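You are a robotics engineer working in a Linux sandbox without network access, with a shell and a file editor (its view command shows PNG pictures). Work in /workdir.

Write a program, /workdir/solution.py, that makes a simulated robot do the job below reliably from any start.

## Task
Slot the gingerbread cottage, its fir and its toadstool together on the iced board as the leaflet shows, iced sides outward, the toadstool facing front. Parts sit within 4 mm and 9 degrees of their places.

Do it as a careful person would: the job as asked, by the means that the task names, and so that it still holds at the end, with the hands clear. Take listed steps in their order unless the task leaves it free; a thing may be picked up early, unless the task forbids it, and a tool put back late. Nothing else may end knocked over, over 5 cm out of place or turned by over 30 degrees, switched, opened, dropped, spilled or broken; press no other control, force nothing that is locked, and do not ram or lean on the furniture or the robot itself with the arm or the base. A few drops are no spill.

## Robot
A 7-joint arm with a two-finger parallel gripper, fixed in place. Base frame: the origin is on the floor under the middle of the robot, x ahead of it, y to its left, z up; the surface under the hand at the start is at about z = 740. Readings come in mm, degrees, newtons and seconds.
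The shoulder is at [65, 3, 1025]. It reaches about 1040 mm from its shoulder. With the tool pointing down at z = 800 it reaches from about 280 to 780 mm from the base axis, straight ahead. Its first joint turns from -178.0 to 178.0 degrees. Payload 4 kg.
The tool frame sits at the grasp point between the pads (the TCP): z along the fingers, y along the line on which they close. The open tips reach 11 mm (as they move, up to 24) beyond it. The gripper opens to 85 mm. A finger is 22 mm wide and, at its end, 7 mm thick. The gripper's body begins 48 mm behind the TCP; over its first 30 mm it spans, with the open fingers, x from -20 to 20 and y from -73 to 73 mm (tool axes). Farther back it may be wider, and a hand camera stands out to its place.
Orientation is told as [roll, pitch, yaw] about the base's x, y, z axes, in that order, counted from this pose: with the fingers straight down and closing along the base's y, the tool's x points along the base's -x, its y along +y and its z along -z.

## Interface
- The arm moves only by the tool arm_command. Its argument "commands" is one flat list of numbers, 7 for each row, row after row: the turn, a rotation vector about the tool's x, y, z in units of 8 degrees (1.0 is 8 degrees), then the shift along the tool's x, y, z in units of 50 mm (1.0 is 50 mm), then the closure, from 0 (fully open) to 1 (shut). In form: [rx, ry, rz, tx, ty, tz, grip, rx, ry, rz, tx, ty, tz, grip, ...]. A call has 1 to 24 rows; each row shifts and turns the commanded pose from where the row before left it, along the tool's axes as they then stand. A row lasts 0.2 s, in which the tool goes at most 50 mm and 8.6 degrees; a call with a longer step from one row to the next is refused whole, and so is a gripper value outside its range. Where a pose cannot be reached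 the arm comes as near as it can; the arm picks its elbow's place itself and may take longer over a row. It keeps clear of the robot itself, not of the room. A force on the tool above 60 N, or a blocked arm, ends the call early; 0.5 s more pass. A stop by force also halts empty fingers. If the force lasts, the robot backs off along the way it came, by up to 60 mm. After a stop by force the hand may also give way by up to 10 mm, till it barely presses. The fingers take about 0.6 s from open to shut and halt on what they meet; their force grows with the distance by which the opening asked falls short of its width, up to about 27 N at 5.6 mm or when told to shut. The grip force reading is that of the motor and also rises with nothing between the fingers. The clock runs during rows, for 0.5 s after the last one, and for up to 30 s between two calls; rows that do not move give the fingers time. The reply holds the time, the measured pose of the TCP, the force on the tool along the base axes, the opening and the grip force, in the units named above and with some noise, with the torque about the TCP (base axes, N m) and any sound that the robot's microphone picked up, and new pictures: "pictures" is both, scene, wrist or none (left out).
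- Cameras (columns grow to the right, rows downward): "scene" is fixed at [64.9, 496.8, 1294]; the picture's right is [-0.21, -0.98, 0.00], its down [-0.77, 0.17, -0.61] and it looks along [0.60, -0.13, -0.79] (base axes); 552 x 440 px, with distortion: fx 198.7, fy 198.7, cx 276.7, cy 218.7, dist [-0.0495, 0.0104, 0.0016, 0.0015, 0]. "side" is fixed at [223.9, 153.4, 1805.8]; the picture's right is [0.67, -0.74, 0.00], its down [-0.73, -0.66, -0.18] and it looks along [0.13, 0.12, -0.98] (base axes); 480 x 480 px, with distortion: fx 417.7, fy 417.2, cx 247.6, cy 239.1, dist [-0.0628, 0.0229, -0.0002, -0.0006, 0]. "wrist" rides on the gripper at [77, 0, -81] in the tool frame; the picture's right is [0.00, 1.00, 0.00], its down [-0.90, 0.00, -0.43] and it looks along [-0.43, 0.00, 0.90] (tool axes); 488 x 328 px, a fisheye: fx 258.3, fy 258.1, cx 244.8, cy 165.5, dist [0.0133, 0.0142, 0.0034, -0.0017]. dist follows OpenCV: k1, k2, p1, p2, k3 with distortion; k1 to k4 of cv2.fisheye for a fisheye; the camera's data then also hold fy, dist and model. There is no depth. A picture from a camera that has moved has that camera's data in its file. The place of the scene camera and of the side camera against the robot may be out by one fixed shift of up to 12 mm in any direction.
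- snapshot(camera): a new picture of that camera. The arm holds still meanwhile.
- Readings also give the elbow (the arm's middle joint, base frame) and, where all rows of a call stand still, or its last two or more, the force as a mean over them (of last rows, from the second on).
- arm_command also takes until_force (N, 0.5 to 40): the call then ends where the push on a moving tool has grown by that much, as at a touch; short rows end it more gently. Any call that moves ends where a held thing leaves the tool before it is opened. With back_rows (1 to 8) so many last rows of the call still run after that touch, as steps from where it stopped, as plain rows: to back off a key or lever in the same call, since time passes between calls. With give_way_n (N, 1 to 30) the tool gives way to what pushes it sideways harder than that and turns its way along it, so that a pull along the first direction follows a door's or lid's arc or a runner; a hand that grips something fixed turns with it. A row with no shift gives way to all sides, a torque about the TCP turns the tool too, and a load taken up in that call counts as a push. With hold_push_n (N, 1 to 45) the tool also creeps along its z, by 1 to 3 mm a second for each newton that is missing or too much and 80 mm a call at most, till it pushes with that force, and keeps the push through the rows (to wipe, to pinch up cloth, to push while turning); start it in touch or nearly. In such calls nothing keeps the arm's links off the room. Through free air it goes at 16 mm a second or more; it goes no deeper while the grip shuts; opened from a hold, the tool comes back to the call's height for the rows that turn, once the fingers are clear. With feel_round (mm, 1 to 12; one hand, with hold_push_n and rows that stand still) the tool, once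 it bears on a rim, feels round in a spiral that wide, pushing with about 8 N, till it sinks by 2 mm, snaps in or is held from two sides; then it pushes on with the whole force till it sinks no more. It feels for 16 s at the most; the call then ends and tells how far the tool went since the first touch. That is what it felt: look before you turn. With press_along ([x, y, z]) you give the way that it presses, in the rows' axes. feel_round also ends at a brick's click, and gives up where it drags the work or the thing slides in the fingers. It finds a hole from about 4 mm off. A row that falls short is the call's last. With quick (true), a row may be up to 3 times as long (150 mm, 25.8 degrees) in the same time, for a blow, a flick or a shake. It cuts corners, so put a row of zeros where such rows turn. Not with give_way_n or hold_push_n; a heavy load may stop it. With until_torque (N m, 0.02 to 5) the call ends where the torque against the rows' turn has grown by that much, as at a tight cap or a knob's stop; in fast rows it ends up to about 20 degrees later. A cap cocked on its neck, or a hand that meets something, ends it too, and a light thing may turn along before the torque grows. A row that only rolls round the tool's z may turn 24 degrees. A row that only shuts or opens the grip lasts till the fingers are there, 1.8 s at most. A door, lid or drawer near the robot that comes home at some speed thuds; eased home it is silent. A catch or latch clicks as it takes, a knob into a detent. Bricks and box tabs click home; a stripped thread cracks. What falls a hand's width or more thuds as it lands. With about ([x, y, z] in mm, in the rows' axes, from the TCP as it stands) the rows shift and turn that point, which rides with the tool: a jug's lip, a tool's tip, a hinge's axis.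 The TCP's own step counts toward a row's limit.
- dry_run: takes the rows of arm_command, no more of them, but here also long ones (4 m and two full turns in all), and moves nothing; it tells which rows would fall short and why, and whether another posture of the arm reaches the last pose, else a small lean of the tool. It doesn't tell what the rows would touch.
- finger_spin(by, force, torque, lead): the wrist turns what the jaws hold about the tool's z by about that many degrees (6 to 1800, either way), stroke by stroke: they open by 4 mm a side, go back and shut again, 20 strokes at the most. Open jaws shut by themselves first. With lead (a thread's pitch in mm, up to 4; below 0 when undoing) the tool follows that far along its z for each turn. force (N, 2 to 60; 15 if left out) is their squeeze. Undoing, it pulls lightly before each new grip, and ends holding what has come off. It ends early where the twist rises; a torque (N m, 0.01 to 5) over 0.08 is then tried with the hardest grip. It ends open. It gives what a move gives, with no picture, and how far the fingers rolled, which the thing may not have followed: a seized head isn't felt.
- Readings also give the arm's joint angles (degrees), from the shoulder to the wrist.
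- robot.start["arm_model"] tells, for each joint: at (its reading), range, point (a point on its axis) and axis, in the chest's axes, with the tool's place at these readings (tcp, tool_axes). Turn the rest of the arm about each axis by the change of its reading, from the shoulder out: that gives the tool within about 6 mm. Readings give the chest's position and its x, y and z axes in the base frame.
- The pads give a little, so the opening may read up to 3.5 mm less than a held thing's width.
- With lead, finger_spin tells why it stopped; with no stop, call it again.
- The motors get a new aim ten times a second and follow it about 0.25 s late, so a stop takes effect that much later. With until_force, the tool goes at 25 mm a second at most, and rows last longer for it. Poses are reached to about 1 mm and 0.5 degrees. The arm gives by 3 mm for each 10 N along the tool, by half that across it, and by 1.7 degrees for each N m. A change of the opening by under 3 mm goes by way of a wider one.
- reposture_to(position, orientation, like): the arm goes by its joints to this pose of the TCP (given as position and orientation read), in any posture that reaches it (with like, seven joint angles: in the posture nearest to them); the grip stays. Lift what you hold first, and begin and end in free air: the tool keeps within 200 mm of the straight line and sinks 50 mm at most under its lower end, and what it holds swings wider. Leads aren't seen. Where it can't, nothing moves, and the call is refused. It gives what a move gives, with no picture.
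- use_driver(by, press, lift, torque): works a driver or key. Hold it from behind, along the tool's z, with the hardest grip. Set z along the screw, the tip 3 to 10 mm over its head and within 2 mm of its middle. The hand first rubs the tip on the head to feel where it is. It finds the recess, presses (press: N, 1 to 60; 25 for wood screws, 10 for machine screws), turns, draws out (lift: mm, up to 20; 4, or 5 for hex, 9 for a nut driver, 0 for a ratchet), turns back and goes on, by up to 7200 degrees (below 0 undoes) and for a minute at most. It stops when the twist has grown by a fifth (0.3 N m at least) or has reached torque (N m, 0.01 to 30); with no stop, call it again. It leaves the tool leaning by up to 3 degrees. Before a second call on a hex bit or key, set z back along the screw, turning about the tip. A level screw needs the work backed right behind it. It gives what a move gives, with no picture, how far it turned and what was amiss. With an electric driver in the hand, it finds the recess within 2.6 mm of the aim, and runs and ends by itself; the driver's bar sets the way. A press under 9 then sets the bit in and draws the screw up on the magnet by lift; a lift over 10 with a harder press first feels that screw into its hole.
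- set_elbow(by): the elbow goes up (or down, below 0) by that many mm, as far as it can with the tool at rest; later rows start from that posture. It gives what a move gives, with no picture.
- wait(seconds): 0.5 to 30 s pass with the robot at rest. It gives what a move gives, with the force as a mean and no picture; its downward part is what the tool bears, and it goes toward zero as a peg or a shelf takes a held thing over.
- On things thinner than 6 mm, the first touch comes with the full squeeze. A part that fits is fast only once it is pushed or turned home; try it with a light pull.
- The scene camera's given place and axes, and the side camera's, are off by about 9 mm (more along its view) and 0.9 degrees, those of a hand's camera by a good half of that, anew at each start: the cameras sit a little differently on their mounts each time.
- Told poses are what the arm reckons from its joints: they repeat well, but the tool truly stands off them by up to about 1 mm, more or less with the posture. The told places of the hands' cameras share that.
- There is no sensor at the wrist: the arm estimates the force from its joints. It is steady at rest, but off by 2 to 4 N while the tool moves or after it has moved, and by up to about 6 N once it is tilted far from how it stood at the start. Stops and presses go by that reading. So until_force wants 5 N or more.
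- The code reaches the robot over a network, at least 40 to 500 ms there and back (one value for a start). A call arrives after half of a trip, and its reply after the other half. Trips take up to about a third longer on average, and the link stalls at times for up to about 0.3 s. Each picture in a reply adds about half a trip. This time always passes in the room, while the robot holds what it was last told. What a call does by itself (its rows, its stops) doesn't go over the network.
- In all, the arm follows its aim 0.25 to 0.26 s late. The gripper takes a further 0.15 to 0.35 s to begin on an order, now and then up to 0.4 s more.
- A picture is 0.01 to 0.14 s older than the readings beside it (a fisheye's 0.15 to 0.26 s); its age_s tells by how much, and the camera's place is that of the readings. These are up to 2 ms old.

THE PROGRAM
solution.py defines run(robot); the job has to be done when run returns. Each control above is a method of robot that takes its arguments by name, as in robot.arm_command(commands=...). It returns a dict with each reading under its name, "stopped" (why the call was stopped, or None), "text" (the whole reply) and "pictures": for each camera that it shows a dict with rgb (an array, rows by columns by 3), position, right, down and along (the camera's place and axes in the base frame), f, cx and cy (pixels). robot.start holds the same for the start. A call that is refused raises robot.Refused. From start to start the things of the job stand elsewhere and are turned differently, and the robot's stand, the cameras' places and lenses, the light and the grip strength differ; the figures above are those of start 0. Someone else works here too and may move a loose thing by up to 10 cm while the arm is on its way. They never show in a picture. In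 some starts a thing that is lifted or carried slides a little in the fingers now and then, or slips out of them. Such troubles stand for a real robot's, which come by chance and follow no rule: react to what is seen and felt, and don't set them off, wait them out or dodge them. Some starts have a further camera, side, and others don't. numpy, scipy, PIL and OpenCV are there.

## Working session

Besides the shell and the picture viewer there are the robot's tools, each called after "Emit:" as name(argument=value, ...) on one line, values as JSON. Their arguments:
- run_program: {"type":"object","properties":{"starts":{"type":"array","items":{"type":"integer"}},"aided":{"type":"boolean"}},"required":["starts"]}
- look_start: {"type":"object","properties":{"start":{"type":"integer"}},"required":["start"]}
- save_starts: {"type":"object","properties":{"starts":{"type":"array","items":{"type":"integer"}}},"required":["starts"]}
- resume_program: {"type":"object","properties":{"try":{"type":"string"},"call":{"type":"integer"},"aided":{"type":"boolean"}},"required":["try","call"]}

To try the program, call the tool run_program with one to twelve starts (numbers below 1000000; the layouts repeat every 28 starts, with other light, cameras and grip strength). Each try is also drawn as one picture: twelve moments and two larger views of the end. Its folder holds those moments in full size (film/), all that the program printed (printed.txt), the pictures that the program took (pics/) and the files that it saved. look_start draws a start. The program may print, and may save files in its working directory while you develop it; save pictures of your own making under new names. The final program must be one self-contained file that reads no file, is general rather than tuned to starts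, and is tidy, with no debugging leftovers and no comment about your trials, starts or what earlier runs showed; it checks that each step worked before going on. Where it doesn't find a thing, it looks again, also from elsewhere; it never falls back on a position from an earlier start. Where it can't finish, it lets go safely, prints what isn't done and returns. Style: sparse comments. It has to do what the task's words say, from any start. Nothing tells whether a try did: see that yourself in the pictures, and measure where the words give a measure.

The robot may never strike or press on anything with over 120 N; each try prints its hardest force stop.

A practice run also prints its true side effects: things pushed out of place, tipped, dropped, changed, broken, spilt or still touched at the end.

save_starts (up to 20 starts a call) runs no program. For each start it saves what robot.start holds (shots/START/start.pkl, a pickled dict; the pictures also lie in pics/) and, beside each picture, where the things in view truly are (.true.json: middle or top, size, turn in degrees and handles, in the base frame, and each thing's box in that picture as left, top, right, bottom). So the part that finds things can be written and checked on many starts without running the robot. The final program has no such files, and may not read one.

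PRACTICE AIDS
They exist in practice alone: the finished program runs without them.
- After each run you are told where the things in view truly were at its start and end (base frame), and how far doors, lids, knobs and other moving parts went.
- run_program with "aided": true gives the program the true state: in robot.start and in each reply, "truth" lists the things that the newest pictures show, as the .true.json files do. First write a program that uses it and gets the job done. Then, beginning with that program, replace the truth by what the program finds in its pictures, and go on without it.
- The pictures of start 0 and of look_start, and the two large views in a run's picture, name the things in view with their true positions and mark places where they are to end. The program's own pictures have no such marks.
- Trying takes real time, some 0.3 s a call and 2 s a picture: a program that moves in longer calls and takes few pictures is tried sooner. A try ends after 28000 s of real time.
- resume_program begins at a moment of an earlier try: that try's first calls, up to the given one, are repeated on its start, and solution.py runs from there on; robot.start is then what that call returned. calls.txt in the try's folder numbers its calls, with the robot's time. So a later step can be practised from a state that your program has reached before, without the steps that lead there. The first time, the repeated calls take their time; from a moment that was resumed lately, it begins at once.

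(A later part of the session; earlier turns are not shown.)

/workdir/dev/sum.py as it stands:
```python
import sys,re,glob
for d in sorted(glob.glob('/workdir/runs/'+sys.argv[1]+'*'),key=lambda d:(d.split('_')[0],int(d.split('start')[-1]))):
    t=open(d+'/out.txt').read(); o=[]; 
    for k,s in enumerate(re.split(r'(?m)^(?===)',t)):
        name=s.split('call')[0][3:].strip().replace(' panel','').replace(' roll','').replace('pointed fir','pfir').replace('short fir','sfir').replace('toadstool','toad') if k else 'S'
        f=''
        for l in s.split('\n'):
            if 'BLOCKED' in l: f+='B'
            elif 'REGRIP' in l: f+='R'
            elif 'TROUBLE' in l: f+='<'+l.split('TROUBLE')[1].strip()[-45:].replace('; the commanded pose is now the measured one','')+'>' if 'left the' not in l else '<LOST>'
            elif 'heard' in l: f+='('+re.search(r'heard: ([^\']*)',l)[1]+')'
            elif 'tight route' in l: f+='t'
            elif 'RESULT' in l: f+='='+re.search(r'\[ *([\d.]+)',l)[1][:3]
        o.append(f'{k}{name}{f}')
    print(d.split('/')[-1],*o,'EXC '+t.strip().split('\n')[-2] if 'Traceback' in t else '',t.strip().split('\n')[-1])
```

```bash
cd /workdir; python dev/sum.py 022
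```

```text
022_start57 0S 1aside 2wallBR=0.4 3wall=0.7 4gable=0.6 5gable=0.4 6roof(thud)<LOST> 7roof<the roof panel has moved> 8roof< the row's line, as far along as the tool got> 9roof=0.4 10roof=0.5 11wafer=0.2 12sfir=0.9 13pfir=0.8 14toad=0.9  cpu 46 pics 147
022_start59 0S EXC  cpu 0 pics 0
022_start68 0S 1wall=0.6 2wall=0.2 3gable=0.5 4gable=0.7 5roof=0.5 6roof=0.9 7wafer=1.0 8sfirBRBRBRBRBRBRBRBRB<the short fir does not go into its place> 9sfir=0.4 10pfir=0.6 11toad=0.9  cpu 45 pics 169
022_start69 0S 1wall=0.4 2wall=0.5 3gable=0.6 4gable=0.6 5roof=0.1 6roof=1.0 7wafer<the wafer roll has moved> 8wafer=0.2 9sfir=0.8 10pfir=1.1 11toad=1.2  cpu 44 pics 129
022_start74 0S 1wall=0.4 2wallBR=0.4 3gable=0.4 4gable=0.6 5roof=0.4 6roof=0.2 7wafer=0.6 8sfir=1.0 9pfir=0.8 10toadRBRBRBRBRBR=0.9  cpu 43 pics 159
022_start77 0S 1aside 2wall=0.6 3wall=0.7 4gable=0.9 5gable=0.8 6roof=1.3 7roof=0.8 8wafer=0.4 9sfir=0.9 10pfir=0.8 11toadBRBRBRBRBRBRBRBRB<the toadstool does not go into its place> 12toadBRBR=1.4  cpu 48 pics 191
022_start78 0S EXC  cpu 0 pics 0
022_start79 0S 1wall=0.7 2wall=1.1 3gable=0.9 4gable=1.1 5roof=1.1 6roof=1. 7wafer<the wafer roll has moved> 8wafer<the fingers got no hold of the wafer roll> 9wafer=0.5 10sfirBR=1.2 11pfir=1.2 12toad=1.3  cpu 43 pics 133
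```

```bash
cd /workdir; cat runs/022_start78/out.txt | tail -20; cat runs/022_start59/out.txt | tail -20; wc -l src/*.py; cat build.sh
```

```text
    scene.survey()
    ~~~~~~~~~~~~^^
  File "solution.py", line 816, in survey
    arm.straighten(arm.from_polar(arm.polar(arm.aim)[0], 400, TABLE + 350, 90))
    ~~~~~~~~~~~~~~^^^^^^^^^^^^^^^^^^^^^^^^^^^^^^^^^^^^^^^^^^^^^^^^^^^^^^^^^^^^^
  File "solution.py", line 214, in straighten
    self.note(self.robot.reposture_to(position=pose[:3, 3].tolist(), orientation=orientation.tolist(),
              ~~~~~~~~~~~~~~~~~~~~~~~^^^^^^^^^^^^^^^^^^^^^^^^^^^^^^^^^^^^^^^^^^^^^^^^^^^^^^^^^^^^^^^^^
                                      like=[float(bearing), 20, 0, 90, 0, 70, float(twist)]))
                                      ^^^^^^^^^^^^^^^^^^^^^^^^^^^^^^^^^^^^^^^^^^^^^^^^^^^^^^
  File "solution.py", line 1270, in call
    r = getattr(s._r, name)(**kw)
           ~~~~~~~~~~~~^^
Refused: it found no way there; nothing moved

cpu 0 pics 0
    scene.survey()
    ~~~~~~~~~~~~^^
  File "solution.py", line 816, in survey
    arm.straighten(arm.from_polar(arm.polar(arm.aim)[0], 400, TABLE + 350, 90))
    ~~~~~~~~~~~~~~^^^^^^^^^^^^^^^^^^^^^^^^^^^^^^^^^^^^^^^^^^^^^^^^^^^^^^^^^^^^^
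  File "solution.py", line 214, in straighten
    self.note(self.robot.reposture_to(position=pose[:3, 3].tolist(), orientation=orientation.tolist(),
              ~~~~~~~~~~~~~~~~~~~~~~~^^^^^^^^^^^^^^^^^^^^^^^^^^^^^^^^^^^^^^^^^^^^^^^^^^^^^^^^^^^^^^^^^
                                      like=[float(bearing), 20, 0, 90, 0, 70, float(twist)]))
                                      ^^^^^^^^^^^^^^^^^^^^^^^^^^^^^^^^^^^^^^^^^^^^^^^^^^^^^^
  File "solution.py", line 1270, in call
    r = getattr(s._r, name)(**kw)
           ~~~~~~~~~~~~^^
Refused: it found no way there; nothing moved

cpu 0 pics 0
   69 src/p1_geom.py
  149 src/p2_arm.py
  147 src/p3_shapes.py
  201 src/p4_view.py
  102 src/p5_find.py
  284 src/p6_scene.py
  306 src/p7_task.py
 1258 total
#!/bin/bash
cd /workdir; cat src/p*.py "$@" dev/wrap.py > solution.py; python -m pyflakes solution.py 2>/dev/null; python -c "import ast;ast.parse(open('/workdir/solution.py').read())"
```

```bash
cd /workdir; cat src/p1_geom.py src/p2_arm.py
```

```text
"""Slots the gingerbread cottage, its fir and its toadstool together on the iced board.

Lengths are in mm, angles in degrees, and poses are 4 x 4 matrices in the base frame.
"""
import copy
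import functools
import itertools

import cv2
import numpy as np
from numpy.linalg import inv, norm
from scipy import ndimage
from scipy.optimize import least_squares
from scipy.spatial.transform import Rotation


class Trouble(Exception):
    """A step did not work out."""


# ---------------------------------------------------------------- poses

def frame(x=0.0, y=0.0, z=0.0, roll=0.0, pitch=0.0, yaw=0.0):
    pose = np.eye(4)
    pose[:3, :3] = Rotation.from_euler("xyz", [roll, pitch, yaw], degrees=True).as_matrix()
    pose[:3, 3] = x, y, z
    return pose


def from_twist(twist):
    pose = np.eye(4)
    pose[:3, :3] = cv2.Rodrigues(np.radians(np.asarray(twist[3:6], float)))[0]
    pose[:3, 3] = twist[:3]
    return pose


def to_twist(pose):
    return np.r_[pose[:3, 3], Rotation.from_matrix(pose[:3, :3]).as_rotvec(degrees=True)]


def apply(pose, points):
    return np.asarray(points, float) @ pose[:3, :3].T + pose[:3, 3]


def raised(pose, by):
    return frame(z=by) @ pose


def unit(vectors):
    return vectors / (norm(vectors, axis=-1, keepdims=True) + 1e-12)


def heading(vector):
    return np.degrees(np.arctan2(vector[1], vector[0]))


def angle(a, b):
    return np.degrees(np.arctan2(norm(np.cross(a, b)), np.dot(a, b)))


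def wrap(degrees):
    return (degrees + 180) % 360 - 180


UP = np.array([0.0, 0.0, 1.0])
DOWN = frame(pitch=180)
UPRIGHT = frame(roll=90)


# ---------------------------------------------------------------- arm

class Arm:
    """Moves the tool to absolute poses and keeps track of the commanded pose."""

    def __init__(self, robot):
        self.robot = robot
        self.state = robot.start
        self.aim, self.evidence = self.pose, np.zeros((6, 6))
        self.opening = 85.0
        self.heard = []
        self.random = np.random.default_rng(0)
        model = robot.start["arm_model"]
        points = np.array(model["point"])
        self.shoulder = np.array(robot.start["chest position"]) + [*points[0, :2], points[1, 2]]
        self.upper = norm(points[3] - points[1])
        self.fore = norm(points[5] - points[3])
        self.hand = norm(model["tcp"] - points[5])
        self.reach = self.upper + self.fore - 5

    @property
    def pose(self):
        return frame(*self.state["position"], *self.state["orientation"]) @ DOWN

    @property
    def width(self):
        return self.state["gripper_width"]

    def wrist(self, pose):
        return pose[:3, 3] - self.hand * pose[:3, 2] - self.shoulder

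    def posture(self, pose):
        """Shoulder-to-wrist span, wrist bend and hand twist with the elbow up."""
        wrist = self.wrist(pose)
        span = norm(wrist)
        cosine = (self.fore ** 2 + span ** 2 - self.upper ** 2) / (2 * self.fore * span)
        rise = np.arcsin(wrist[2] / span) - np.arccos(np.clip(cosine, -1, 1))
        forearm = pose[:3, :3].T @ np.r_[np.cos(rise) * unit(wrist[:2]), np.sin(rise)]
        return span, angle(forearm, UP), heading(forearm)

    def strain(self, pose):
        """Near 0 for an easy pose, over 100 for one beyond the joints."""
        span, bend, twist = self.posture(pose)
        twist = max(abs(twist), abs(self.polar(pose)[3]))
        beyond = np.maximum([span - self.reach, 256 - span, bend - 112, twist - 165], 0)
        near = np.maximum([(span - 700) / 30, (300 - span) / 30, (20 - bend) / 8, (twist - 110) / 30], 0)
        return 100 * beyond.any() + 5 * beyond.sum() + near @ near

    def polar(self, pose):
        offset = pose[:3, 3] - self.shoulder
        tilt = unit(np.cross(-UP, pose[:3, 2])) * angle(-UP, pose[:3, 2])
        level = from_twist(np.r_[0, 0, 0, -tilt]) @ pose
        bearing = heading(offset)
        tilt = frame(yaw=-bearing)[:3, :3] @ tilt
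        return np.r_[bearing, norm(offset[:2]), pose[2, 3], wrap(heading(level[:3, 0]) - bearing), tilt[:2]]

    def from_polar(self, bearing, radius, z, twist, tilt_x=0.0, tilt_y=0.0):
        return (frame(*self.shoulder[:2], yaw=bearing) @ from_twist([radius, 0, z, tilt_x, tilt_y, 0])
                @ frame(yaw=twist + 180) @ DOWN)

    def within_reach(self, pose):
        wrist = self.wrist(pose)
        radius = norm(wrist[:2])
        least, most = np.sqrt(np.maximum(np.array([256, self.reach]) ** 2 - wrist[2] ** 2, 150 ** 2))
        outward = unit(wrist[:2])
        pose = frame(*outward * (np.clip(radius, least, most) - radius)) @ pose
        for _ in range(30):
            if self.posture(pose)[1] < 113:
                break
            pose = frame(*outward * -3) @ pose
        return pose

    def note(self, reply):
        self.state = reply
        self.heard += [line[6:].strip() for line in reply["text"].splitlines() if line.startswith("heard:")]

    def move(self, *poses, step=45.0, turn=8.0, **options):
        """Goes through the poses in straight lines; False if the arm fell short."""
        rows, last = [], self.aim
        for pose in poses:
            start, twist = last, to_twist(inv(last) @ pose)
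            count = int(max(1, np.ceil(norm(twist[:3]) / step), np.ceil(norm(twist[3:]) / turn)))
            for i in range(1, count + 1):
                following = start @ from_twist(twist * i / count)
                change = to_twist(inv(last) @ following)
                rows.append(([*change[3:] / 8, *change[:3] / 50, 1 - self.opening / 85], following))
                last = following
        for first in range(0, len(rows), 24):
            batch = rows[first:first + 24]
            self.note(self.robot.arm_command(commands=[float(v) for row, _ in batch for v in row], **options))
            self.aim = batch[-1][1]
            miss = to_twist(inv(self.aim) @ self.pose)
            if self.state["stopped"]:
                self.track(0)
                raise Trouble(self.state["stopped"])
            if "now the measured" in self.state["text"] or norm(miss[:3]) > 6 or norm(miss[3:]) > 3:
                self.track(0)
                return False
        self.track(0.95)
        return True

    def track(self, memory):
        """The commanded pose is not told, so it is estimated from where the moves end."""
        miss = np.r_[self.pose[:3, 3] - self.aim[:3, 3], to_twist(self.pose @ inv(self.aim))[3:]]
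        rates = np.eye(6)
        rates[:3, 3:] = np.cross(np.radians(np.eye(3)), self.aim[:3, 3]).T
        pull = rates.T * [1, 1, 1, 3, 3, 3]
        print('T', self.robot.n, miss, file=self.robot.f)  # DEV
        self.evidence = memory * self.evidence + pull @ rates
        self.aim = from_twist(np.linalg.solve(self.evidence, pull @ miss)) @ self.aim if memory else self.pose

    def route(self, goal, height):
        """Up to the height, round the base with the hand's twist unwound, and down."""
        def column(pose):
            rise = max(0.0, height - pose[2, 3])
            return [self.within_reach(raised(pose, z)) for z in np.linspace(0, rise, int(np.ceil(rise / 40)) + 1)]

        up, down = column(self.aim), column(goal)[::-1]
        a, b = self.polar(up[-1]), self.polar(down[0])
        change = b - a
        length = norm([np.radians(change[0]) * max(a[1], b[1]), change[1], change[2]])
        count = int(np.ceil(max(1, length / 42, norm([change[0] + change[3], change[4], change[5]]) / 7.5)))
        across = [self.within_reach(self.from_polar(*(a + change * i / count))) for i in range(1, count)]
        return up[1:] + across + down[:-1] + [goal]

    def settle(self, goal, points, tolerance):
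        """Comes at the goal anew until the points, given in the tool frame, land where they should."""
        for attempt in range(30):
            miss = apply(inv(goal) @ self.pose, points) - points
            if norm(miss * [0.65, 1, 0.2], axis=1).max() < tolerance * 1.07 ** attempt:
                break
            sway = self.random.choice([-1, 1], 6) * self.random.uniform(0.6, 1.4, 6)
            aside = self.within_reach(raised(goal, 7) @ from_twist(sway))
            self.move(aside, aside, goal, goal, goal)
        print('      settle', attempt, miss[abs(miss).argmax(0),[0,1,2]])  # DEV

    def set_opening(self, opening):
        self.opening = float(opening)
        return self.move(self.aim, self.aim)

    def straighten(self, pose):
        """Goes to a pose in free air with the elbow straight up."""
        bearing, _, _, twist = self.polar(pose)[:4]
        orientation = Rotation.from_matrix((pose @ inv(DOWN))[:3, :3]).as_euler("xyz", degrees=True)
        self.note(self.robot.reposture_to(position=pose[:3, 3].tolist(), orientation=orientation.tolist(),
                                          like=[float(bearing), 20, 0, 90, 0, 70, float(twist)]))
        self.track(0)
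```

```bash
cd /workdir; cat src/p7_task.py
```

```text
# ---------------------------------------------------------------- building

# Places in the board's frame: the slots for the fir and the toadstool lie toward +x, the front is -y.
COTTAGE = frame(x=-45)
PLACES = {
    WALL: [COTTAGE @ frame(yaw=yaw) @ frame(y=-40, z=-10) @ UPRIGHT for yaw in (-90, 90)],
    GABLE: [COTTAGE @ frame(yaw=yaw) @ frame(y=-40) @ UPRIGHT for yaw in (0, 180)],
    ROOF: [COTTAGE @ frame(yaw=yaw) @ frame(33.2, 0, 75.7, pitch=40) for yaw in (0, 180)],
    WAFER: [COTTAGE @ frame(z=107, yaw=90)],
    SHORT_FIR: [frame(85, 35, -10) @ UPRIGHT],
    POINTED_FIR: [frame(85, 35, 0, yaw=90) @ UPRIGHT],
    TOADSTOOL: [frame(85, -50, -10) @ UPRIGHT],
}
# How far above its place a part meets the slot that takes it.
ENTRY = {WALL: 10, GABLE: 30, ROOF: 8, WAFER: 3, SHORT_FIR: 10, POINTED_FIR: 33, TOADSTOOL: 10}
# Heights on a standing part at which the pads may take it, best first.
PINCH = {WALL: (59,), GABLE: (77, 84), SHORT_FIR: (49, 59), POINTED_FIR: (78,), TOADSTOOL: (42,)}
# From a standing part's place to a flat spot on the board beside it.
ASIDE = {WALL: frame(0, 10, -25), GABLE: frame(0, 0, 32), SHORT_FIR: frame(0, 10, 25),
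         POINTED_FIR: frame(-48, 0, 22), TOADSTOOL: frame(0, 10, -25)}
WIDTH = {ROOF: 16.0, WAFER: 12.0}


def half_turns(shape):
    """The turns that leave a part looking the same."""
    turn = frame(yaw=180) if shape in (ROOF, WAFER) else frame(pitch=180) if shape.colour == "fir" else None
    return [np.eye(4)] + ([] if turn is None else [turn])


def grips(shape):
    """Ways to hold a part: a cost, and the tool's pose in the part's frame."""
    for yaw, tilt in itertools.product(range(0, 360, 30 if shape is ROOF else 180), range(-40, 41, 10)):
        sine, cosine, aside = abs(np.sin(np.radians(tilt))), np.cos(np.radians(tilt)), 0
        if shape is ROOF:
            aside = np.clip(tilt / 3.5, -6, 6)
            spots = [(abs(tilt) / 10 + 2 * (yaw % 180 > 0), frame(*Panel.GUMDROP), (6.2 - (11 - abs(aside)) * sine) / cosine)]
        elif shape is WAFER:
            spots = [(abs(x) / 10 + abs(tilt) + 3 * abs(roll), frame(x, roll=roll), 4.3 - 11 * sine - abs(roll) / 4)
                     for x in range(-30, 31, 15) for roll in (-6, 0, 6) if abs(tilt) <= 20]
        else:
            spots = [(rank, frame(y=y) @ inv(UPRIGHT), 11 - 11 * sine * (shape is POINTED_FIR))
                     for rank, y in enumerate(PINCH[shape]) if abs(tilt) <= 30]
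        for cost, spot, bite in spots:
            yield (cost + (tilt / 15) ** 2, spot @ frame(yaw=yaw) @ DOWN @ frame(pitch=tilt)
                   @ frame(aside, 0, bite - fingertip(WIDTH.get(shape, 7))))


class Builder:
    def __init__(self, robot):
        self.arm = Arm(robot)
        self.scene = Scene(self.arm)
        self.placed = {}
        self.origin = self.reference = None

    def effort(self, tool, opening, things, rise):
        strain = max(self.arm.strain(pose) for pose in (tool, raised(tool, rise)))
        gap = self.scene.clearance(tool, opening, things)
        return strain + (angle(tool[:3, 2], -UP) / 20) ** 2 + max(0, 8 - gap) / 2 + 15 * max(0, 1 - gap)

    def plan(self, part, goal):
        """The cost of the easiest grip, that grip, and how the part is turned for it.

        A part in a far slot has to lean toward the robot to be within reach.
        """
        shape, others = part.shape, [t for t in self.scene.things if t is not part]
        opening = WIDTH.get(shape, 7) + 13
        leans = (0, -2, 2, -4, 4, -5, 5, -6, 6, -7, 7, -7.5, 7.5) if shape in PINCH else (0,)
        best = np.inf, None, None
        for cost, grip in sorted(grips(shape), key=lambda option: option[0]):
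            for lean, turn in itertools.product(leans, half_turns(shape)):
                total = cost + 3 * abs(lean)
                if total < best[0]:
                    total += self.effort(part.pose @ frame(roll=lean) @ grip, opening, others, 8)
                if total < best[0]:
                    total += self.effort(goal @ turn @ grip, opening, others, ENTRY[shape] + 12)
                if total < best[0]:
                    best = total, turn @ grip, frame(roll=lean) @ turn
        return best

    def squeeze(self, part, pose, grip):
        """Takes hold of the part at this pose. The fingers shut in one stroke and lightly, or it would break."""
        arm, scene = self.arm, self.scene
        width, opening = WIDTH.get(part.shape, 7.0), arm.opening
        offset = to_twist(inv(pose) @ arm.pose @ inv(grip))
        for more in (0, 0, 0.05, 0.05, 0.1, 0.1, 0.15, 0.2):
            arm.set_opening(width - (2.2 if part.shape is ROOF else 0.6) - more)
            force = arm.state["grip_force"]
            arm.move(arm.aim)
            print('      squeeze', arm.opening, arm.width, force, arm.state['grip_force'])  # DEV
            if force + arm.state["grip_force"] > 3.3 and abs(arm.width - width) < 1.6:
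                break
            arm.set_opening(opening)
        else:
            raise Trouble(f"the fingers got no hold of the {part.shape.name}")
        unguided = [1, 1, 0, 0, 0, 1] if part.shape in PINCH else [1, 0, 1, 0, 1, part.shape is ROOF]
        scene.held, scene.grip, part.base = part, from_twist(offset * unguided) @ grip, None
        self.reference = scene.look()

    def pick(self, part, goal):
        """Takes the part up with a grip that suits the goal."""
        arm, scene = self.arm, self.scene
        views = scene.examine(part)
        _, grip, turn = self.plan(part, goal)
        print('   plan', round(_, 1), 'pick', self.arm.polar(part.pose @ turn @ grip).round(), 'put', self.arm.polar(goal @ grip).round())  # DEV
        above = frame(z=-45 if part.shape in PINCH else -30)
        arm.opening = WIDTH.get(part.shape, 7.0) + 13 + 1.5 * part.shape.high[1] * abs(turn[2, 1])
        scene.go(part.pose @ turn @ grip @ above)
        view = scene.look()
        if not (scene.refit(part, [view], 0.5) and scene.refit(part, views + [view], 0.5)):
            raise Trouble(f"the {part.shape.name} has moved")
        pose = part.pose @ turn
        tool = pose @ grip
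        self.origin = Thing(part.shape, pose, part.base)
        arm.settle(arm.within_reach(tool @ above), apply(inv(grip), part.shape.samples[0]), 0.6)
        if not arm.move(tool @ frame(z=-20), tool, tool, step=10, until_force=8):
            raise Trouble(f"the {part.shape.name} is out of reach")
        self.squeeze(part, pose, grip)
        out = pose[:3, 1] if part.shape in PINCH else UP
        arm.move(frame(*14 * out) @ tool, step=4)
        arm.move(arm.within_reach(frame(*60 * out) @ tool), step=20)

    def has_slid(self, view):
        """Whether the edges across a standing part have moved in the picture since the last look at it."""
        scene, before, self.reference = self.scene, self.reference, view
        if scene.held.shape not in PINCH:
            return False
        after = copy.copy(before)
        after.rgb = view.rgb
        part = Thing(scene.held.shape, before.tool @ inv(scene.grip))
        before, after = Edges(part, before, [], 6), Edges(part, after, [], 6)
        offsets, weights = before.peaks(np.zeros(len(before.local)), 2.0)
        again, found = after.peaks(offsets, 1.0)
        stayed = np.average((abs(again - offsets) < 1.3) & (found > 0.2),
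                            weights=weights ** 2 * (abs(before.local[:, 2]) < 3) + 1e-6)
        print('      stayed %.2f' % stayed, 'SLID' * int(stayed < 0.55))  # DEV
        return stayed < 0.55

    def gauge(self, view, along=0.3):
        """Measures how the held part sits in the fingers."""
        scene, part = self.scene, self.scene.held
        pads = scene.grip @ frame(z=14)
        spreads = ([[along, 0.5, 0.2, 0.4, 0.1, 0.4], [along, 1, 0.5, 2, 0.1, 2]] if part.shape in PINCH
                   else [[1.5, 0.5, 1, 3, 5, 5], [8, 1, 6, 8, 18, 18]])
        for spread in spreads:
            trial = Thing(part.shape, part.pose)
            match = fit(trial, [view], [t for t in scene.things if t is not part], spread, pads)
            print('      gauge', round(match, 2), to_twist(inv(part.pose @ pads) @ trial.pose @ pads), self.arm.width, self.arm.state['grip_force'])  # DEV
            if match > SURE:
                scene.grip, part.pose = inv(trial.pose) @ view.tool, trial.pose
                return

    def regrip(self, spot):
        """Stands the held part on the board, lets it settle between the loosened fingers and takes it anew."""
        arm, scene = self.arm, self.scene
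        print('   REGRIP')  # DEV
        start, tool = arm.aim, raised(spot, 0.5) @ scene.grip
        arm.move(raised(tool, 20), step=20)
        arm.move(tool, tool, step=3)
        arm.set_opening(14)
        part, scene.held = scene.held, None
        part.pose = spot
        self.squeeze(part, spot, scene.grip)
        self.gauge(self.reference, 10)
        arm.move(start, step=15)

    def hover(self, place):
        """Brings the held part near its place and measures it and the board."""
        scene, shape = self.scene, self.scene.held.shape
        slid = self.reference is None
        for _ in range(8):
            goal = scene.board.pose @ place
            beside = goal @ ASIDE.get(shape, np.eye(4))
            scene.go(raised(beside, ENTRY[shape] + 45 + goal[2, 3] - beside[2, 3]) @ scene.grip)
            view = scene.look()
            slid = slid or self.has_slid(view)
            if not scene.refit_base(scene.board, [view]):
                scene.find_again(scene.board)
            elif slid:
                self.regrip(scene.board.pose @ place @ ASIDE[shape])
                slid = False
            else:
                self.gauge(view)
                return
        raise Trouble(f"the {shape.name} cannot be lined up with the board")

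    def lower(self, seat, start, end):
        """Lowers the held part in short steps; it yields in the light grip if it meets something."""
        for height in np.linspace(start, end, int(np.ceil((start - end) / 2.2)) + 1)[1:]:
            pose = raised(seat, height)
            self.arm.move(pose, pose)
            print('        h %.1f' % height, self.arm.state['ft_force'], self.arm.state['grip_force'], to_twist(inv(pose) @ self.arm.pose))  # DEV
        return not self.has_slid(self.scene.look())

    def put(self, place):
        """Sets the held part into its place on the board and lets go."""
        arm, scene, part = self.arm, self.scene, self.scene.held
        entry, standing = ENTRY[part.shape], part.shape in PINCH
        foot = part.shape.samples[0][part.shape.samples[0][:, 1] < 1]
        heights = (entry + 2, entry - 4, 0.5) if standing else (entry + 2, 0.5)
        for along, across in ((0, 0), (0, 0), (0, 0), (0, 0.5), (0, -0.5), (0.9, 0), (-0.9, 0), (0, 0), (0, 0)):
            self.hover(place)
            seat = scene.board.pose @ place @ scene.grip
            arm.move(arm.within_reach(raised(seat, entry + 45)), *[raised(seat, entry + 6)] * 3, step=12)
            scene.refit_base(scene.board, [scene.look()], 1.5, 0.7)
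            nudge = frame(along, 0, across) if standing else frame(x=-0.8 * (part.shape is ROOF))
            seat = scene.board.pose @ place @ nudge @ scene.grip
            arm.settle(raised(seat, heights[0]), apply(inv(scene.grip), foot), 0.19 if standing else 0.5)
            if all(self.lower(seat, *stage) for stage in zip(heights, heights[1:])):
                self.let_go()
                part.pose, part.base = scene.board.pose @ place, scene.board
                return
            print('   BLOCKED')  # DEV
            self.reference = None
            arm.move(raised(seat, entry + 6), arm.within_reach(raised(seat, entry + 45)), step=12)
        raise Trouble(f"the {part.shape.name} does not go into its place")

    def set_down(self, pose, base=None):
        """Sets the held part down on the table or back into its rack."""
        arm, scene, part = self.arm, self.scene, self.scene.held
        tool = pose @ scene.grip
        scene.go(raised(tool, 50))
        arm.settle(arm.within_reach(raised(tool, 14)), apply(inv(scene.grip), part.shape.samples[0]), 0.4)
        arm.move(raised(tool, 0.5), raised(tool, 0.5), step=2)
        self.let_go()
        part.base = base

    def let_go(self):
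        arm, scene = self.arm, self.scene
        part, scene.held = scene.held, None
        part.pose = arm.pose @ inv(scene.grip)
        arm.set_opening(WIDTH.get(part.shape, 7) + 11)
        self.withdraw()

    def withdraw(self):
        self.arm.move(self.arm.within_reach(self.arm.aim @ frame(z=-50)), step=15)
        self.arm.opening = 85.0

    def recover(self):
        """Gets the hand empty and clear after something went wrong."""
        arm, scene = self.arm, self.scene
        if scene.held and arm.state["grip_force"] > 0.8:
            arm.move(arm.within_reach(raised(arm.aim, 40)), step=12)
            self.set_down(self.origin.pose, self.origin.base)
        elif scene.held:
            self.let_go()
        else:
            self.withdraw()

    def persist(self, step, *arguments):
        for tries_left in range(7, -1, -1):
            try:
                return step(*arguments)
            except Trouble as trouble:
                print('   TROUBLE', trouble)  # DEV
                self.recover()
                if not tries_left:
                    raise trouble

    def move_aside(self, part):
        """Takes a part that lies on the board to a free spot on the table."""
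        scene = self.scene
        print('==', 'aside', 'call', _R.n)  # DEV
        goal = min((raised(spot, TABLE + part.shape.high[2]) for spot in scene.free_spots(part.shape)),
                   key=lambda goal: self.plan(part, goal)[0] + norm(goal[:3, 3] - part.middle) / 100)
        self.pick(part, goal)
        self.set_down(goal)
        scene.examine(part)

    def misfit(self, part, place):
        """How far a part is from a place, as a share of what is allowed."""
        goal = self.scene.board.pose @ place
        shift = norm(part.middle - apply(goal, part.shape.middle))
        if part.shape is WAFER:
            turn = min(angle(part.pose[:3, 0], side * goal[:3, 0]) for side in (-1, 1))
        else:
            turn = min(norm(to_twist(inv(goal @ half) @ part.pose)[3:]) for half in half_turns(part.shape))
        print('   RESULT', part.shape.name, np.array([shift, turn]), to_twist(inv(goal) @ part.pose))  # DEV
        return max(shift / 4, turn / 9)

    def fit_part(self, part, place):
        print('==', part.shape.name, 'call', _R.n)  # DEV
        self.pick(part, self.scene.board.pose @ place)
        self.put(place)
        self.scene.examine(part)
        if self.misfit(part, place) > 0.75:
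            raise Trouble(f"the {part.shape.name} does not sit in its place")
        self.placed[part] = place

    def build(self):
        scene = self.scene
        scene.survey()
        for part in scene.things:
            if part.shape in WIDTH and BOARD.flat_distance(apply(inv(scene.board.pose), part.points)).min() < -3:
                self.persist(self.move_aside, part)
        for shape, places in PLACES.items():
            parts = sorted((t for t in scene.things if t.shape is shape), key=lambda t: norm(t.middle[:2]))
            order = min(itertools.permutations(places), key=lambda order: sum(
                self.plan(part, scene.board.pose @ place)[0] for part, place in zip(parts, order)))
            for part, place in zip(parts, order):
                self.persist(self.fit_part, part, place)
        scene.look_round(scene.board.middle + 60 * UP, 250)


def run(robot):
    builder = Builder(robot)
    builder.build()
```

```bash
cd /workdir; cat src/p3_shapes.py src/p4_view.py
```

```text
# ---------------------------------------------------------------- shapes

def mirrored(half):
    half = np.array(half, float)
    return np.vstack([half, half[::-1][half[::-1, 0] > 0] * [-1, 1]])


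def rectangle(length, width, x=0.0, y=0.0):
    return mirrored([(length / 2, -width / 2), (length / 2, width / 2)]) + [x, y]


class Plate:
    """An anticlockwise outline in x and y, drawn out along z. Its iced side is +z."""

    def __init__(self, name, outline, z=(-3.5, 3.5), holes=(), colour="baked"):
        self.name, self.outline, self.holes, self.colour = name, outline, holes, colour
        self.low, self.high = np.r_[outline.min(0), z[0]], np.r_[outline.max(0), z[1]]
        self.middle = (self.low + self.high) / 2
        solid = np.zeros((4 * np.ptp(outline, axis=0)[::-1]).astype(int) + 161, np.uint8)
        cv2.fillPoly(solid, [np.round(4 * (p - self.low[:2]) + 80).astype(np.int32) for p in (outline, *holes)], 1)
        self.field = (ndimage.distance_transform_edt(1 - solid) - ndimage.distance_transform_edt(solid)) / 4
        self.samples = self.sample_edges(max(2.0, norm(self.high - self.low) / 60))

    def sample_edges(self, spacing):
        """Per point: place, direction, and normal and extent of both faces that meet there."""
        rows, depth = [], self.high[2] - self.low[2]
        for polygon in (self.outline, *(hole[::-1] for hole in self.holes)):
            corners = np.c_[polygon, np.zeros(len(polygon))]
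            for before, a, b in zip(np.roll(corners, 1, 0), corners, np.roll(corners, -1, 0)):
                out, out_before = unit(np.cross(b - a, UP)), unit(np.cross(a - before, UP))
                count = max(1, round(norm(b - a) / spacing))
                for t, (z, side) in itertools.product((np.arange(count) + 0.5) / count,
                                                      ((self.high[2], 1), (self.low[2], -1))):
                    rows.append((a + t * (b - a) + z * UP, unit(b - a), out, side * UP, -side * depth * UP, -25 * out))
                for t in np.linspace(0.25, 0.75, max(4, round(depth / spacing / 2))):
                    rows.append((a + (self.low[2] + t * depth) * UP, UP, out, out_before, b - a, before - a))
        return np.array(rows).transpose(1, 0, 2)

    def edges(self, eye):
        """Points, directions and outward signs of the edges that stand out as seen from the eye."""
        points, along, first, second, first_extent, second_extent = self.samples
        sight = eye - points
        across = unit(np.cross(along, sight))
        faces = [(normal * sight).sum(1) > 0 for normal in (first, second)]
        extents = [(extent * across).sum(1) / norm(sight, axis=1) for extent in (first_extent, second_extent)]
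        outline = faces[0] ^ faces[1]
        crease = faces[0] & faces[1] & (np.minimum(*np.abs(extents)) > 0.011) & ((first * second).sum(1) < 0.95)
        keep, outward = outline | crease, -np.sign(extents[0] + extents[1]) * outline
        if self.colour == "white":
            keep, outward = second[:, 2] > 0.5, -np.sign(extents[1])
        return points[keep], along[keep], outward[keep]

    def flat_distance(self, points):
        """Distance outside the outline, negative within it."""
        index = np.round(4 * (points[..., :2] - self.low[:2]) + 80).astype(int)
        inner = np.clip(index, 0, np.array(self.field.shape[::-1]) - 1)
        return self.field[inner[..., 1], inner[..., 0]] + norm(index - inner, axis=-1) / 4

    def distance(self, points):
        gaps = np.stack([self.flat_distance(points), abs(points[..., 2] - self.middle[2]) - self.high[2] + self.middle[2]])
        return np.minimum(gaps.max(0), 0) + norm(np.maximum(gaps, 0), axis=0)

    def hides(self, points, eye):
        ray = unit(eye - points) + 1e-9
        ends = (np.stack([self.low + 0.3, self.high - 0.3])[:, None] - points) / ray
        enter, leave = np.maximum(ends.min(0).max(1), 0.5), ends.max(0).min(1)
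        hit = enter < leave
        depths = np.linspace(enter[hit], leave[hit], 24)
        hit[hit] = (self.flat_distance(points[hit] + depths[..., None] * ray[hit]) < -0.55).any(0)
        return hit


class Roll(Plate):
    """A cylinder along x."""

    def edges(self, eye):
        half, radius = self.high[:2]
        axis = np.array([1.0, 0, 0])
        facing = unit(eye * [0, 1, 1])
        side = np.cross(axis, facing)
        rows = [(x * axis + s * radius * side, axis, s) for x in np.linspace(3 - half, half - 3, 30) for s in (-1, 1)]
        for s, a in itertools.product((-1, 1), np.linspace(-0.6, 0.6, 7)):
            rim = facing * (1 if s * eye[0] < half else -1)
            point = s * half * axis + radius * (np.cos(a) * rim + np.sin(a) * side)
            along = np.cos(a) * side - np.sin(a) * rim
            rows.append((point, along, np.sign(s * np.cross(along, eye - point)[0])))
        return [np.array(column) for column in zip(*rows)]


class Panel(Plate):
    """A plate with a gumdrop on the middle of its iced side."""
    GUMDROP = np.array([0, 0, 11.5])

    def distance(self, points):
        return np.minimum(super().distance(points), norm(points - self.GUMDROP, axis=-1) - 8)


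def rack(name, width):
    slots = [(x + dx, y) for x in (75, 25) for dx, y in ((4.1, 20), (4.1, 10), (-4.1, 10), (-4.1, 20))]
    return Plate(name, mirrored([(93, 0), (93, 20), *slots]), (-width / 2, width / 2), colour="wood")


WALL = Plate("wall", mirrored([(60, 0), (60, 57.5), (56, 70), (45.3, 70), (44.4, 67), (44.4, 39.3), (35.6, 39.3),
                               (35.6, 67), (34.7, 70)]))
GABLE = Plate("gable", mirrored([(35.6, 0), (35.6, 32), (44.4, 32), (44.4, 0), (57.5, 0), (57.5, 30), (62.7, 39.6),
                                 (72.2, 50.5), (67.1, 54), (60.8, 47.9), (0, 99)]))
SHORT_FIR = Plate("short fir", mirrored([(13, 0), (13, 22.4), (34, 22.4), (16, 47), (27.4, 46.4), (11.4, 74),
                                         (5.2, 74), (4.4, 70), (4.4, 43)]), colour="fir")
POINTED_FIR = Plate("pointed fir", mirrored([(4.4, 36), (4.4, 0), (13, 0), (13, 12.2), (34, 12.2), (16, 37), (27.5, 36.5),
                                             (10.6, 59.3), (20.4, 58.6), (2, 90)]), colour="fir")
TOADSTOOL = Plate("toadstool", mirrored([(13, 0), (13, 34.7), *[(26 * np.cos(a), 34.7 + 23.5 * np.sin(a))
                                                                for a in np.radians(np.arange(0, 90, 12))]]))
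ROOF = Panel("roof panel", rectangle(78, 124))
WAFER = Roll("wafer roll", rectangle(120, 12), (-6, 6), colour="wafer")
BOARD = Plate("board", rectangle(260, 170), (-16, 0), colour="white",
              holes=[rectangle(8.2, 122, -85, 0), rectangle(8.2, 122, -5, 0),
                     rectangle(28, 8.2, 85, 35), rectangle(28, 8.2, 85, -50)])
LEAFLET = Plate("leaflet", rectangle(420, 297, 0, 148.5), (-2, 0), colour="paper")
LONG_RACK, SHORT_RACK = rack("long rack", 100), rack("short rack", 70)

TABLE = 740.0
RACK_SLOTS = [frame(x, 10, pitch=-90) for x in (-75, -25, 25, 75)]
RACKED = {LONG_RACK: (WALL, WALL, GABLE, GABLE), SHORT_RACK: (None, TOADSTOOL, SHORT_FIR, POINTED_FIR)}


class Thing:
    """A shape at a pose. Its base is the rack or the board that it stands in, if any."""

    def __init__(self, shape, pose, base=None):
        self.shape, self.pose, self.base = shape, pose, base

    @property
    def middle(self):
        return apply(self.pose, self.shape.middle)

    @property
    def points(self):
        return apply(self.pose, self.shape.samples[0])

    def hides(self, points, eye):
        back = inv(self.pose)
        return self.shape.hides(apply(back, points), apply(back, eye))

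    def distance(self, points):
        return self.shape.distance(apply(inv(self.pose), points))


# ---------------------------------------------------------------- pictures

CAMERA = frame(77, 0, -81, pitch=-25.6)
PICTURE = CAMERA @ frame(yaw=90)


def fingertip(opening):
    """How far the tips reach beyond the grasp point."""
    return np.sqrt(57.15 ** 2 - (opening / 2 - 4.9) ** 2) - 32.7


def finger_blocks(opening):
    """Corners of convex blocks round the fingers and their links, in the tool frame."""
    y, z = opening / 2, fingertip(opening)
    blocks = [[(11, y, z), (11, y + 7, z), (11, y, z - 38), (11, y + 9, z - 38)],
              [(8, y + 7, z - 1), (9, y + 13, z - 4), (9, y + 15, z - 38), (9, y + 7, z - 38)],
              [(14, y + 2, z - 38), (14, y + 15, z - 34), (15, y + 31, z - 45), (15, y + 33, z - 56), (14, y + 2, z - 56)],
              [(19, y + 1, z - 43), (19, y + 8, z - 38), (19, y + 15, z - 43), (19, 21, -75), (19, 5, -75)],
              [(12, y + 20, z - 50), (12, y + 33, z - 50), (12, 68, -70), (12, 68, -90), (12, 5, -90)],
              [(25, 0, -66), (25, 40, -66), (38, 40, -95), (38, 0, -95)]]
    return [np.array([(sx * bx, sy * by, bz) for bx, by, bz in block for sx in (-1, 1)])
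            for block in blocks for sy in (-1, 1)]


def sample(image, pixels, border=0.0, how=cv2.INTER_LINEAR):
    flat = pixels.reshape(-1, 2).astype(np.float32)
    padded = np.zeros((len(flat) // 1024 + 1, 1024, 2), np.float32)
    padded.reshape(-1, 2)[:len(flat)] = flat
    values = cv2.remap(image, padded, None, how, borderValue=border)
    return values.reshape(-1, *image.shape[2:])[:len(flat)].reshape(*pixels.shape[:-1], *image.shape[2:])


class View:
    """A picture of the wrist camera. All views share `mount`, which corrects its told place, and the colour `cast`."""

    def __init__(self, picture, tool, opening, mount, cast):
        self.rgb, self.tool, self.opening, self.mount, self.cast = picture["rgb"], tool, opening, mount, cast
        self.labels = None
        self.focal = np.array([picture["f"], picture["fy"]])
        self.centre = np.array([picture["cx"], picture["cy"]])
        self.lens = np.r_[picture["dist"][::-1], 1]
        self.mask_fingers()

    @property
    def pose(self):
        return self.tool @ PICTURE @ from_twist(self.mount)

    def mask_fingers(self):
        hidden = np.zeros(self.rgb.shape[:2], np.uint8)
        for block in finger_blocks(self.opening):
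            pixels = self.project(apply(self.tool, np.linspace(block[:, None], block, 4).reshape(-1, 3)))
            cv2.fillConvexPoly(hidden, cv2.convexHull(np.round(pixels).astype(np.int32)), 1)
        margin = 7 if self.mount.any() else 31
        self.clear = 1 - cv2.dilate(hidden, np.ones((margin, margin), np.uint8))
        self.clear[:2] = self.clear[-2:] = self.clear[:, :2] = self.clear[:, -2:] = 0

    def project(self, points):
        local = apply(inv(self.pose), points)
        radius = norm(local[..., :2], axis=-1) + 1e-9
        theta = np.arctan2(radius, local[..., 2])
        scale = theta * np.polyval(self.lens, np.minimum(theta, 1.4) ** 2) / radius
        return local[..., :2] * scale[..., None] * self.focal + self.centre

    def shows(self, pixels):
        return sample(self.clear, pixels, how=cv2.INTER_NEAREST) > 0


# ---------------------------------------------------------------- fitting edges

class Edges:
    """A thing's visible edges in one view, with the picture's contrast across them."""
    STEP = 0.5

    def __init__(self, thing, view, others, reach):
        self.view, eye = view, view.pose[:3, 3]
        local, along, outward = thing.shape.edges(apply(inv(thing.pose), eye))
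        points = apply(thing.pose, local)
        pixels = view.project(points)
        tangent = view.project(apply(thing.pose, local + 0.5 * along)) - pixels
        keep = view.shows(pixels) & (norm(tangent, axis=1) * norm(points - eye, axis=1) > 0.04 * view.focal[0])
        for other in [thing] + [o for o in others if o is not thing]:
            keep[keep] = ~other.hides(points[keep], eye)
        self.local, self.pixels, self.outward, tangent = local[keep], pixels[keep], outward[keep], unit(tangent[keep])
        self.normal = tangent[:, ::-1] * [-1, 1]
        count = int(reach / self.STEP) + 3
        self.offsets = self.STEP * np.arange(-count, count + 1)
        line = self.pixels[:, None] + self.offsets[:, None] * self.normal[:, None]
        image = view.rgb.astype(np.float32)
        colours = sum(sample(image, line + t * tangent[:, None], how=cv2.INTER_CUBIC) for t in (-1, 0, 1)) / 3
        slope = ndimage.gaussian_filter1d(colours, 1.0, axis=1, order=1, mode="nearest") / self.STEP
        if thing.shape.colour == "white":
            self.contrast = np.maximum(-slope[..., 2] * self.outward[:, None], 0)
        else:
            self.contrast = np.sqrt(slope.mean(2) ** 2 + 3 * slope.var(2))
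        self.contrast *= view.shows(line)

    def shift(self, pose):
        """How far the edges lie across themselves, in pixels, with the thing at this pose."""
        return ((self.view.project(apply(pose, self.local)) - self.pixels) * self.normal).sum(1)

    def peaks(self, expected, spread):
        """Offset and weight of the likeliest edge of the picture near each expected offset."""
        left, mid, right = self.contrast[:, :-2], self.contrast[:, 1:-1], self.contrast[:, 2:]
        near = np.exp(-0.5 * ((self.offsets[1:-1] - expected[:, None]) / spread) ** 2)
        merit = (mid >= left) * (mid > right) * (left * right > 0) * mid * near
        pick = np.arange(len(merit)), merit.argmax(1)
        left, mid, right = left[pick], mid[pick], right[pick]
        offset = np.clip((right - left) / (4 * mid - 2 * left - 2 * right + 1e-6), -0.5, 0.5)
        return self.offsets[1:-1][pick[1]] + self.STEP * offset, (merit[pick] > 0.5) * mid ** 2 / (mid ** 2 + 36)


def moved(pose, twist, pivot):
    return pose @ pivot @ from_twist(twist) @ inv(pivot)


def snap_to_edges(thing, views, others, spread, pivot):
    """Tries many poses within the spread and takes the one with most contrast along the edges."""
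    size = norm(thing.shape.high - thing.shape.low) / 2
    nearest = min(norm(thing.middle - view.pose[:3, 3]) for view in views)
    reach = min(45, (norm(spread[:3]) + np.radians(norm(spread[3:])) * size) * views[0].focal[0] / nearest)
    edges = [Edges(thing, view, others, reach) for view in views]
    rates = np.vstack([np.stack([e.shift(moved(thing.pose, 0.1 * d, pivot)) * 10 for d in np.diag(spread)], 1)
                       for e in edges]) / Edges.STEP
    if len(rates) < 8:
        return
    skip = len(rates) // 500 + 1
    rates, contrast = rates[::skip], np.vstack([e.contrast for e in edges])[::skip]
    contrast = contrast / (contrast + 12)
    contrast -= ndimage.gaussian_filter1d(contrast, 8, axis=1)
    rows, centre = np.arange(len(rates)), contrast.shape[1] // 2
    random = np.random.default_rng(0)
    trials = np.vstack([np.zeros(6), random.uniform(-1, 1, (3000, 6))])
    for blur, jitter in ((2.5, 0.12), (1.5, 0.05), (0.7, 0.02), (0.3, 0)):
        index = np.clip(np.round(trials @ rates.T).astype(int) + centre, 0, 2 * centre)
        merit = ndimage.gaussian_filter1d(contrast, blur, axis=1)[rows, index].mean(1)
        best = trials[np.argsort(0.004 * (trials ** 2) @ (spread > 0) - merit)[:20]]
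        trials = np.vstack([best, np.repeat(best, 30, 0) + random.normal(0, jitter, (600, 6))])
    thing.pose = moved(thing.pose, best[0] * spread, pivot)


def fit(thing, views, others, spread, pivot=None, search=True):
    """Moves the thing onto its edges in the views, by a twist of about `spread` round the pivot.

    Returns the share of its visible edges that the pictures bear out.
    """
    spread = np.array(spread, float)
    pivot = np.eye(4) if pivot is None else pivot
    start = thing.pose
    if search:
        snap_to_edges(thing, views, others, spread, pivot)
    edges = [e for e in (Edges(thing, view, others, 6) for view in views) if len(e.local)]
    if sum(len(e.local) for e in edges) < 12:
        return 0.0
    scale = np.r_[spread, 0.15]
    state = np.r_[to_twist(inv(start @ pivot) @ thing.pose @ pivot), 0] / np.maximum(scale, 1e-6) * (scale > 0)

    def shifts(x):
        pose = moved(start, (x * scale)[:6], pivot)
        return [e.shift(pose) + x[6] * scale[6] * e.outward for e in edges]

    for tolerance in (2.0, 1.5, 1.0, 0.7, 0.5, 0.5):
        expected = shifts(state)
        found, weight = np.hstack([e.peaks(s, tolerance + 0.5) for e, s in zip(edges, expected)])
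        expected = np.concatenate(expected)
        rates = np.stack([np.concatenate(shifts(state + 0.01 * d)) - expected for d in np.eye(7)], 1) * 100
        miss = found - expected
        pull = rates.T * weight / (1 + (miss / tolerance) ** 2) ** 2
        state = state + np.linalg.solve(pull @ rates + np.eye(7), pull @ miss - state)
    thing.pose = moved(start, (state * scale)[:6], pivot)
    return float(np.mean((abs(miss) < 0.9) * np.minimum(1, 2 * weight)))


def calibrate(board, views, others, mount):
    """Finds the camera's true mounting, and the board's pose, from the board's edges. False if they disagree."""
    start = board.pose
    state = np.r_[mount, np.zeros(5)]
    scale = np.array([5, 5, 5, 0.6, 0.6, 0.6, 10, 10, 3, 5, 0.2])

    def put(x):
        mount[:] = x[:6]
        board.pose = start @ frame(*x[6:9], yaw=x[9])

    marks = []
    for view in views:
        single = Thing(BOARD, start)
        if fit(single, [view], others, [16, 16, 10, 0.7, 0.7, 4]) > 0.5:
            edges = Edges(single, view, others, 3)
            marks.append((edges, *edges.peaks(np.zeros(len(edges.local)), 1.0)))

    def misses(x):
        put(x)
        return np.concatenate([(e.shift(board.pose) + x[10] * e.outward - found) * weight
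                               for e, found, weight in marks] + [0.3 * x / scale])

    if len(marks) < 4:
        return False
    state = least_squares(misses, state, loss="soft_l1", f_scale=0.3, x_scale=scale).x
    print('calibrate', len(marks), state, np.mean(abs(misses(state)) < 0.6))  # DEV
    return np.mean(abs(misses(state)) < 0.6) > 0.88
```

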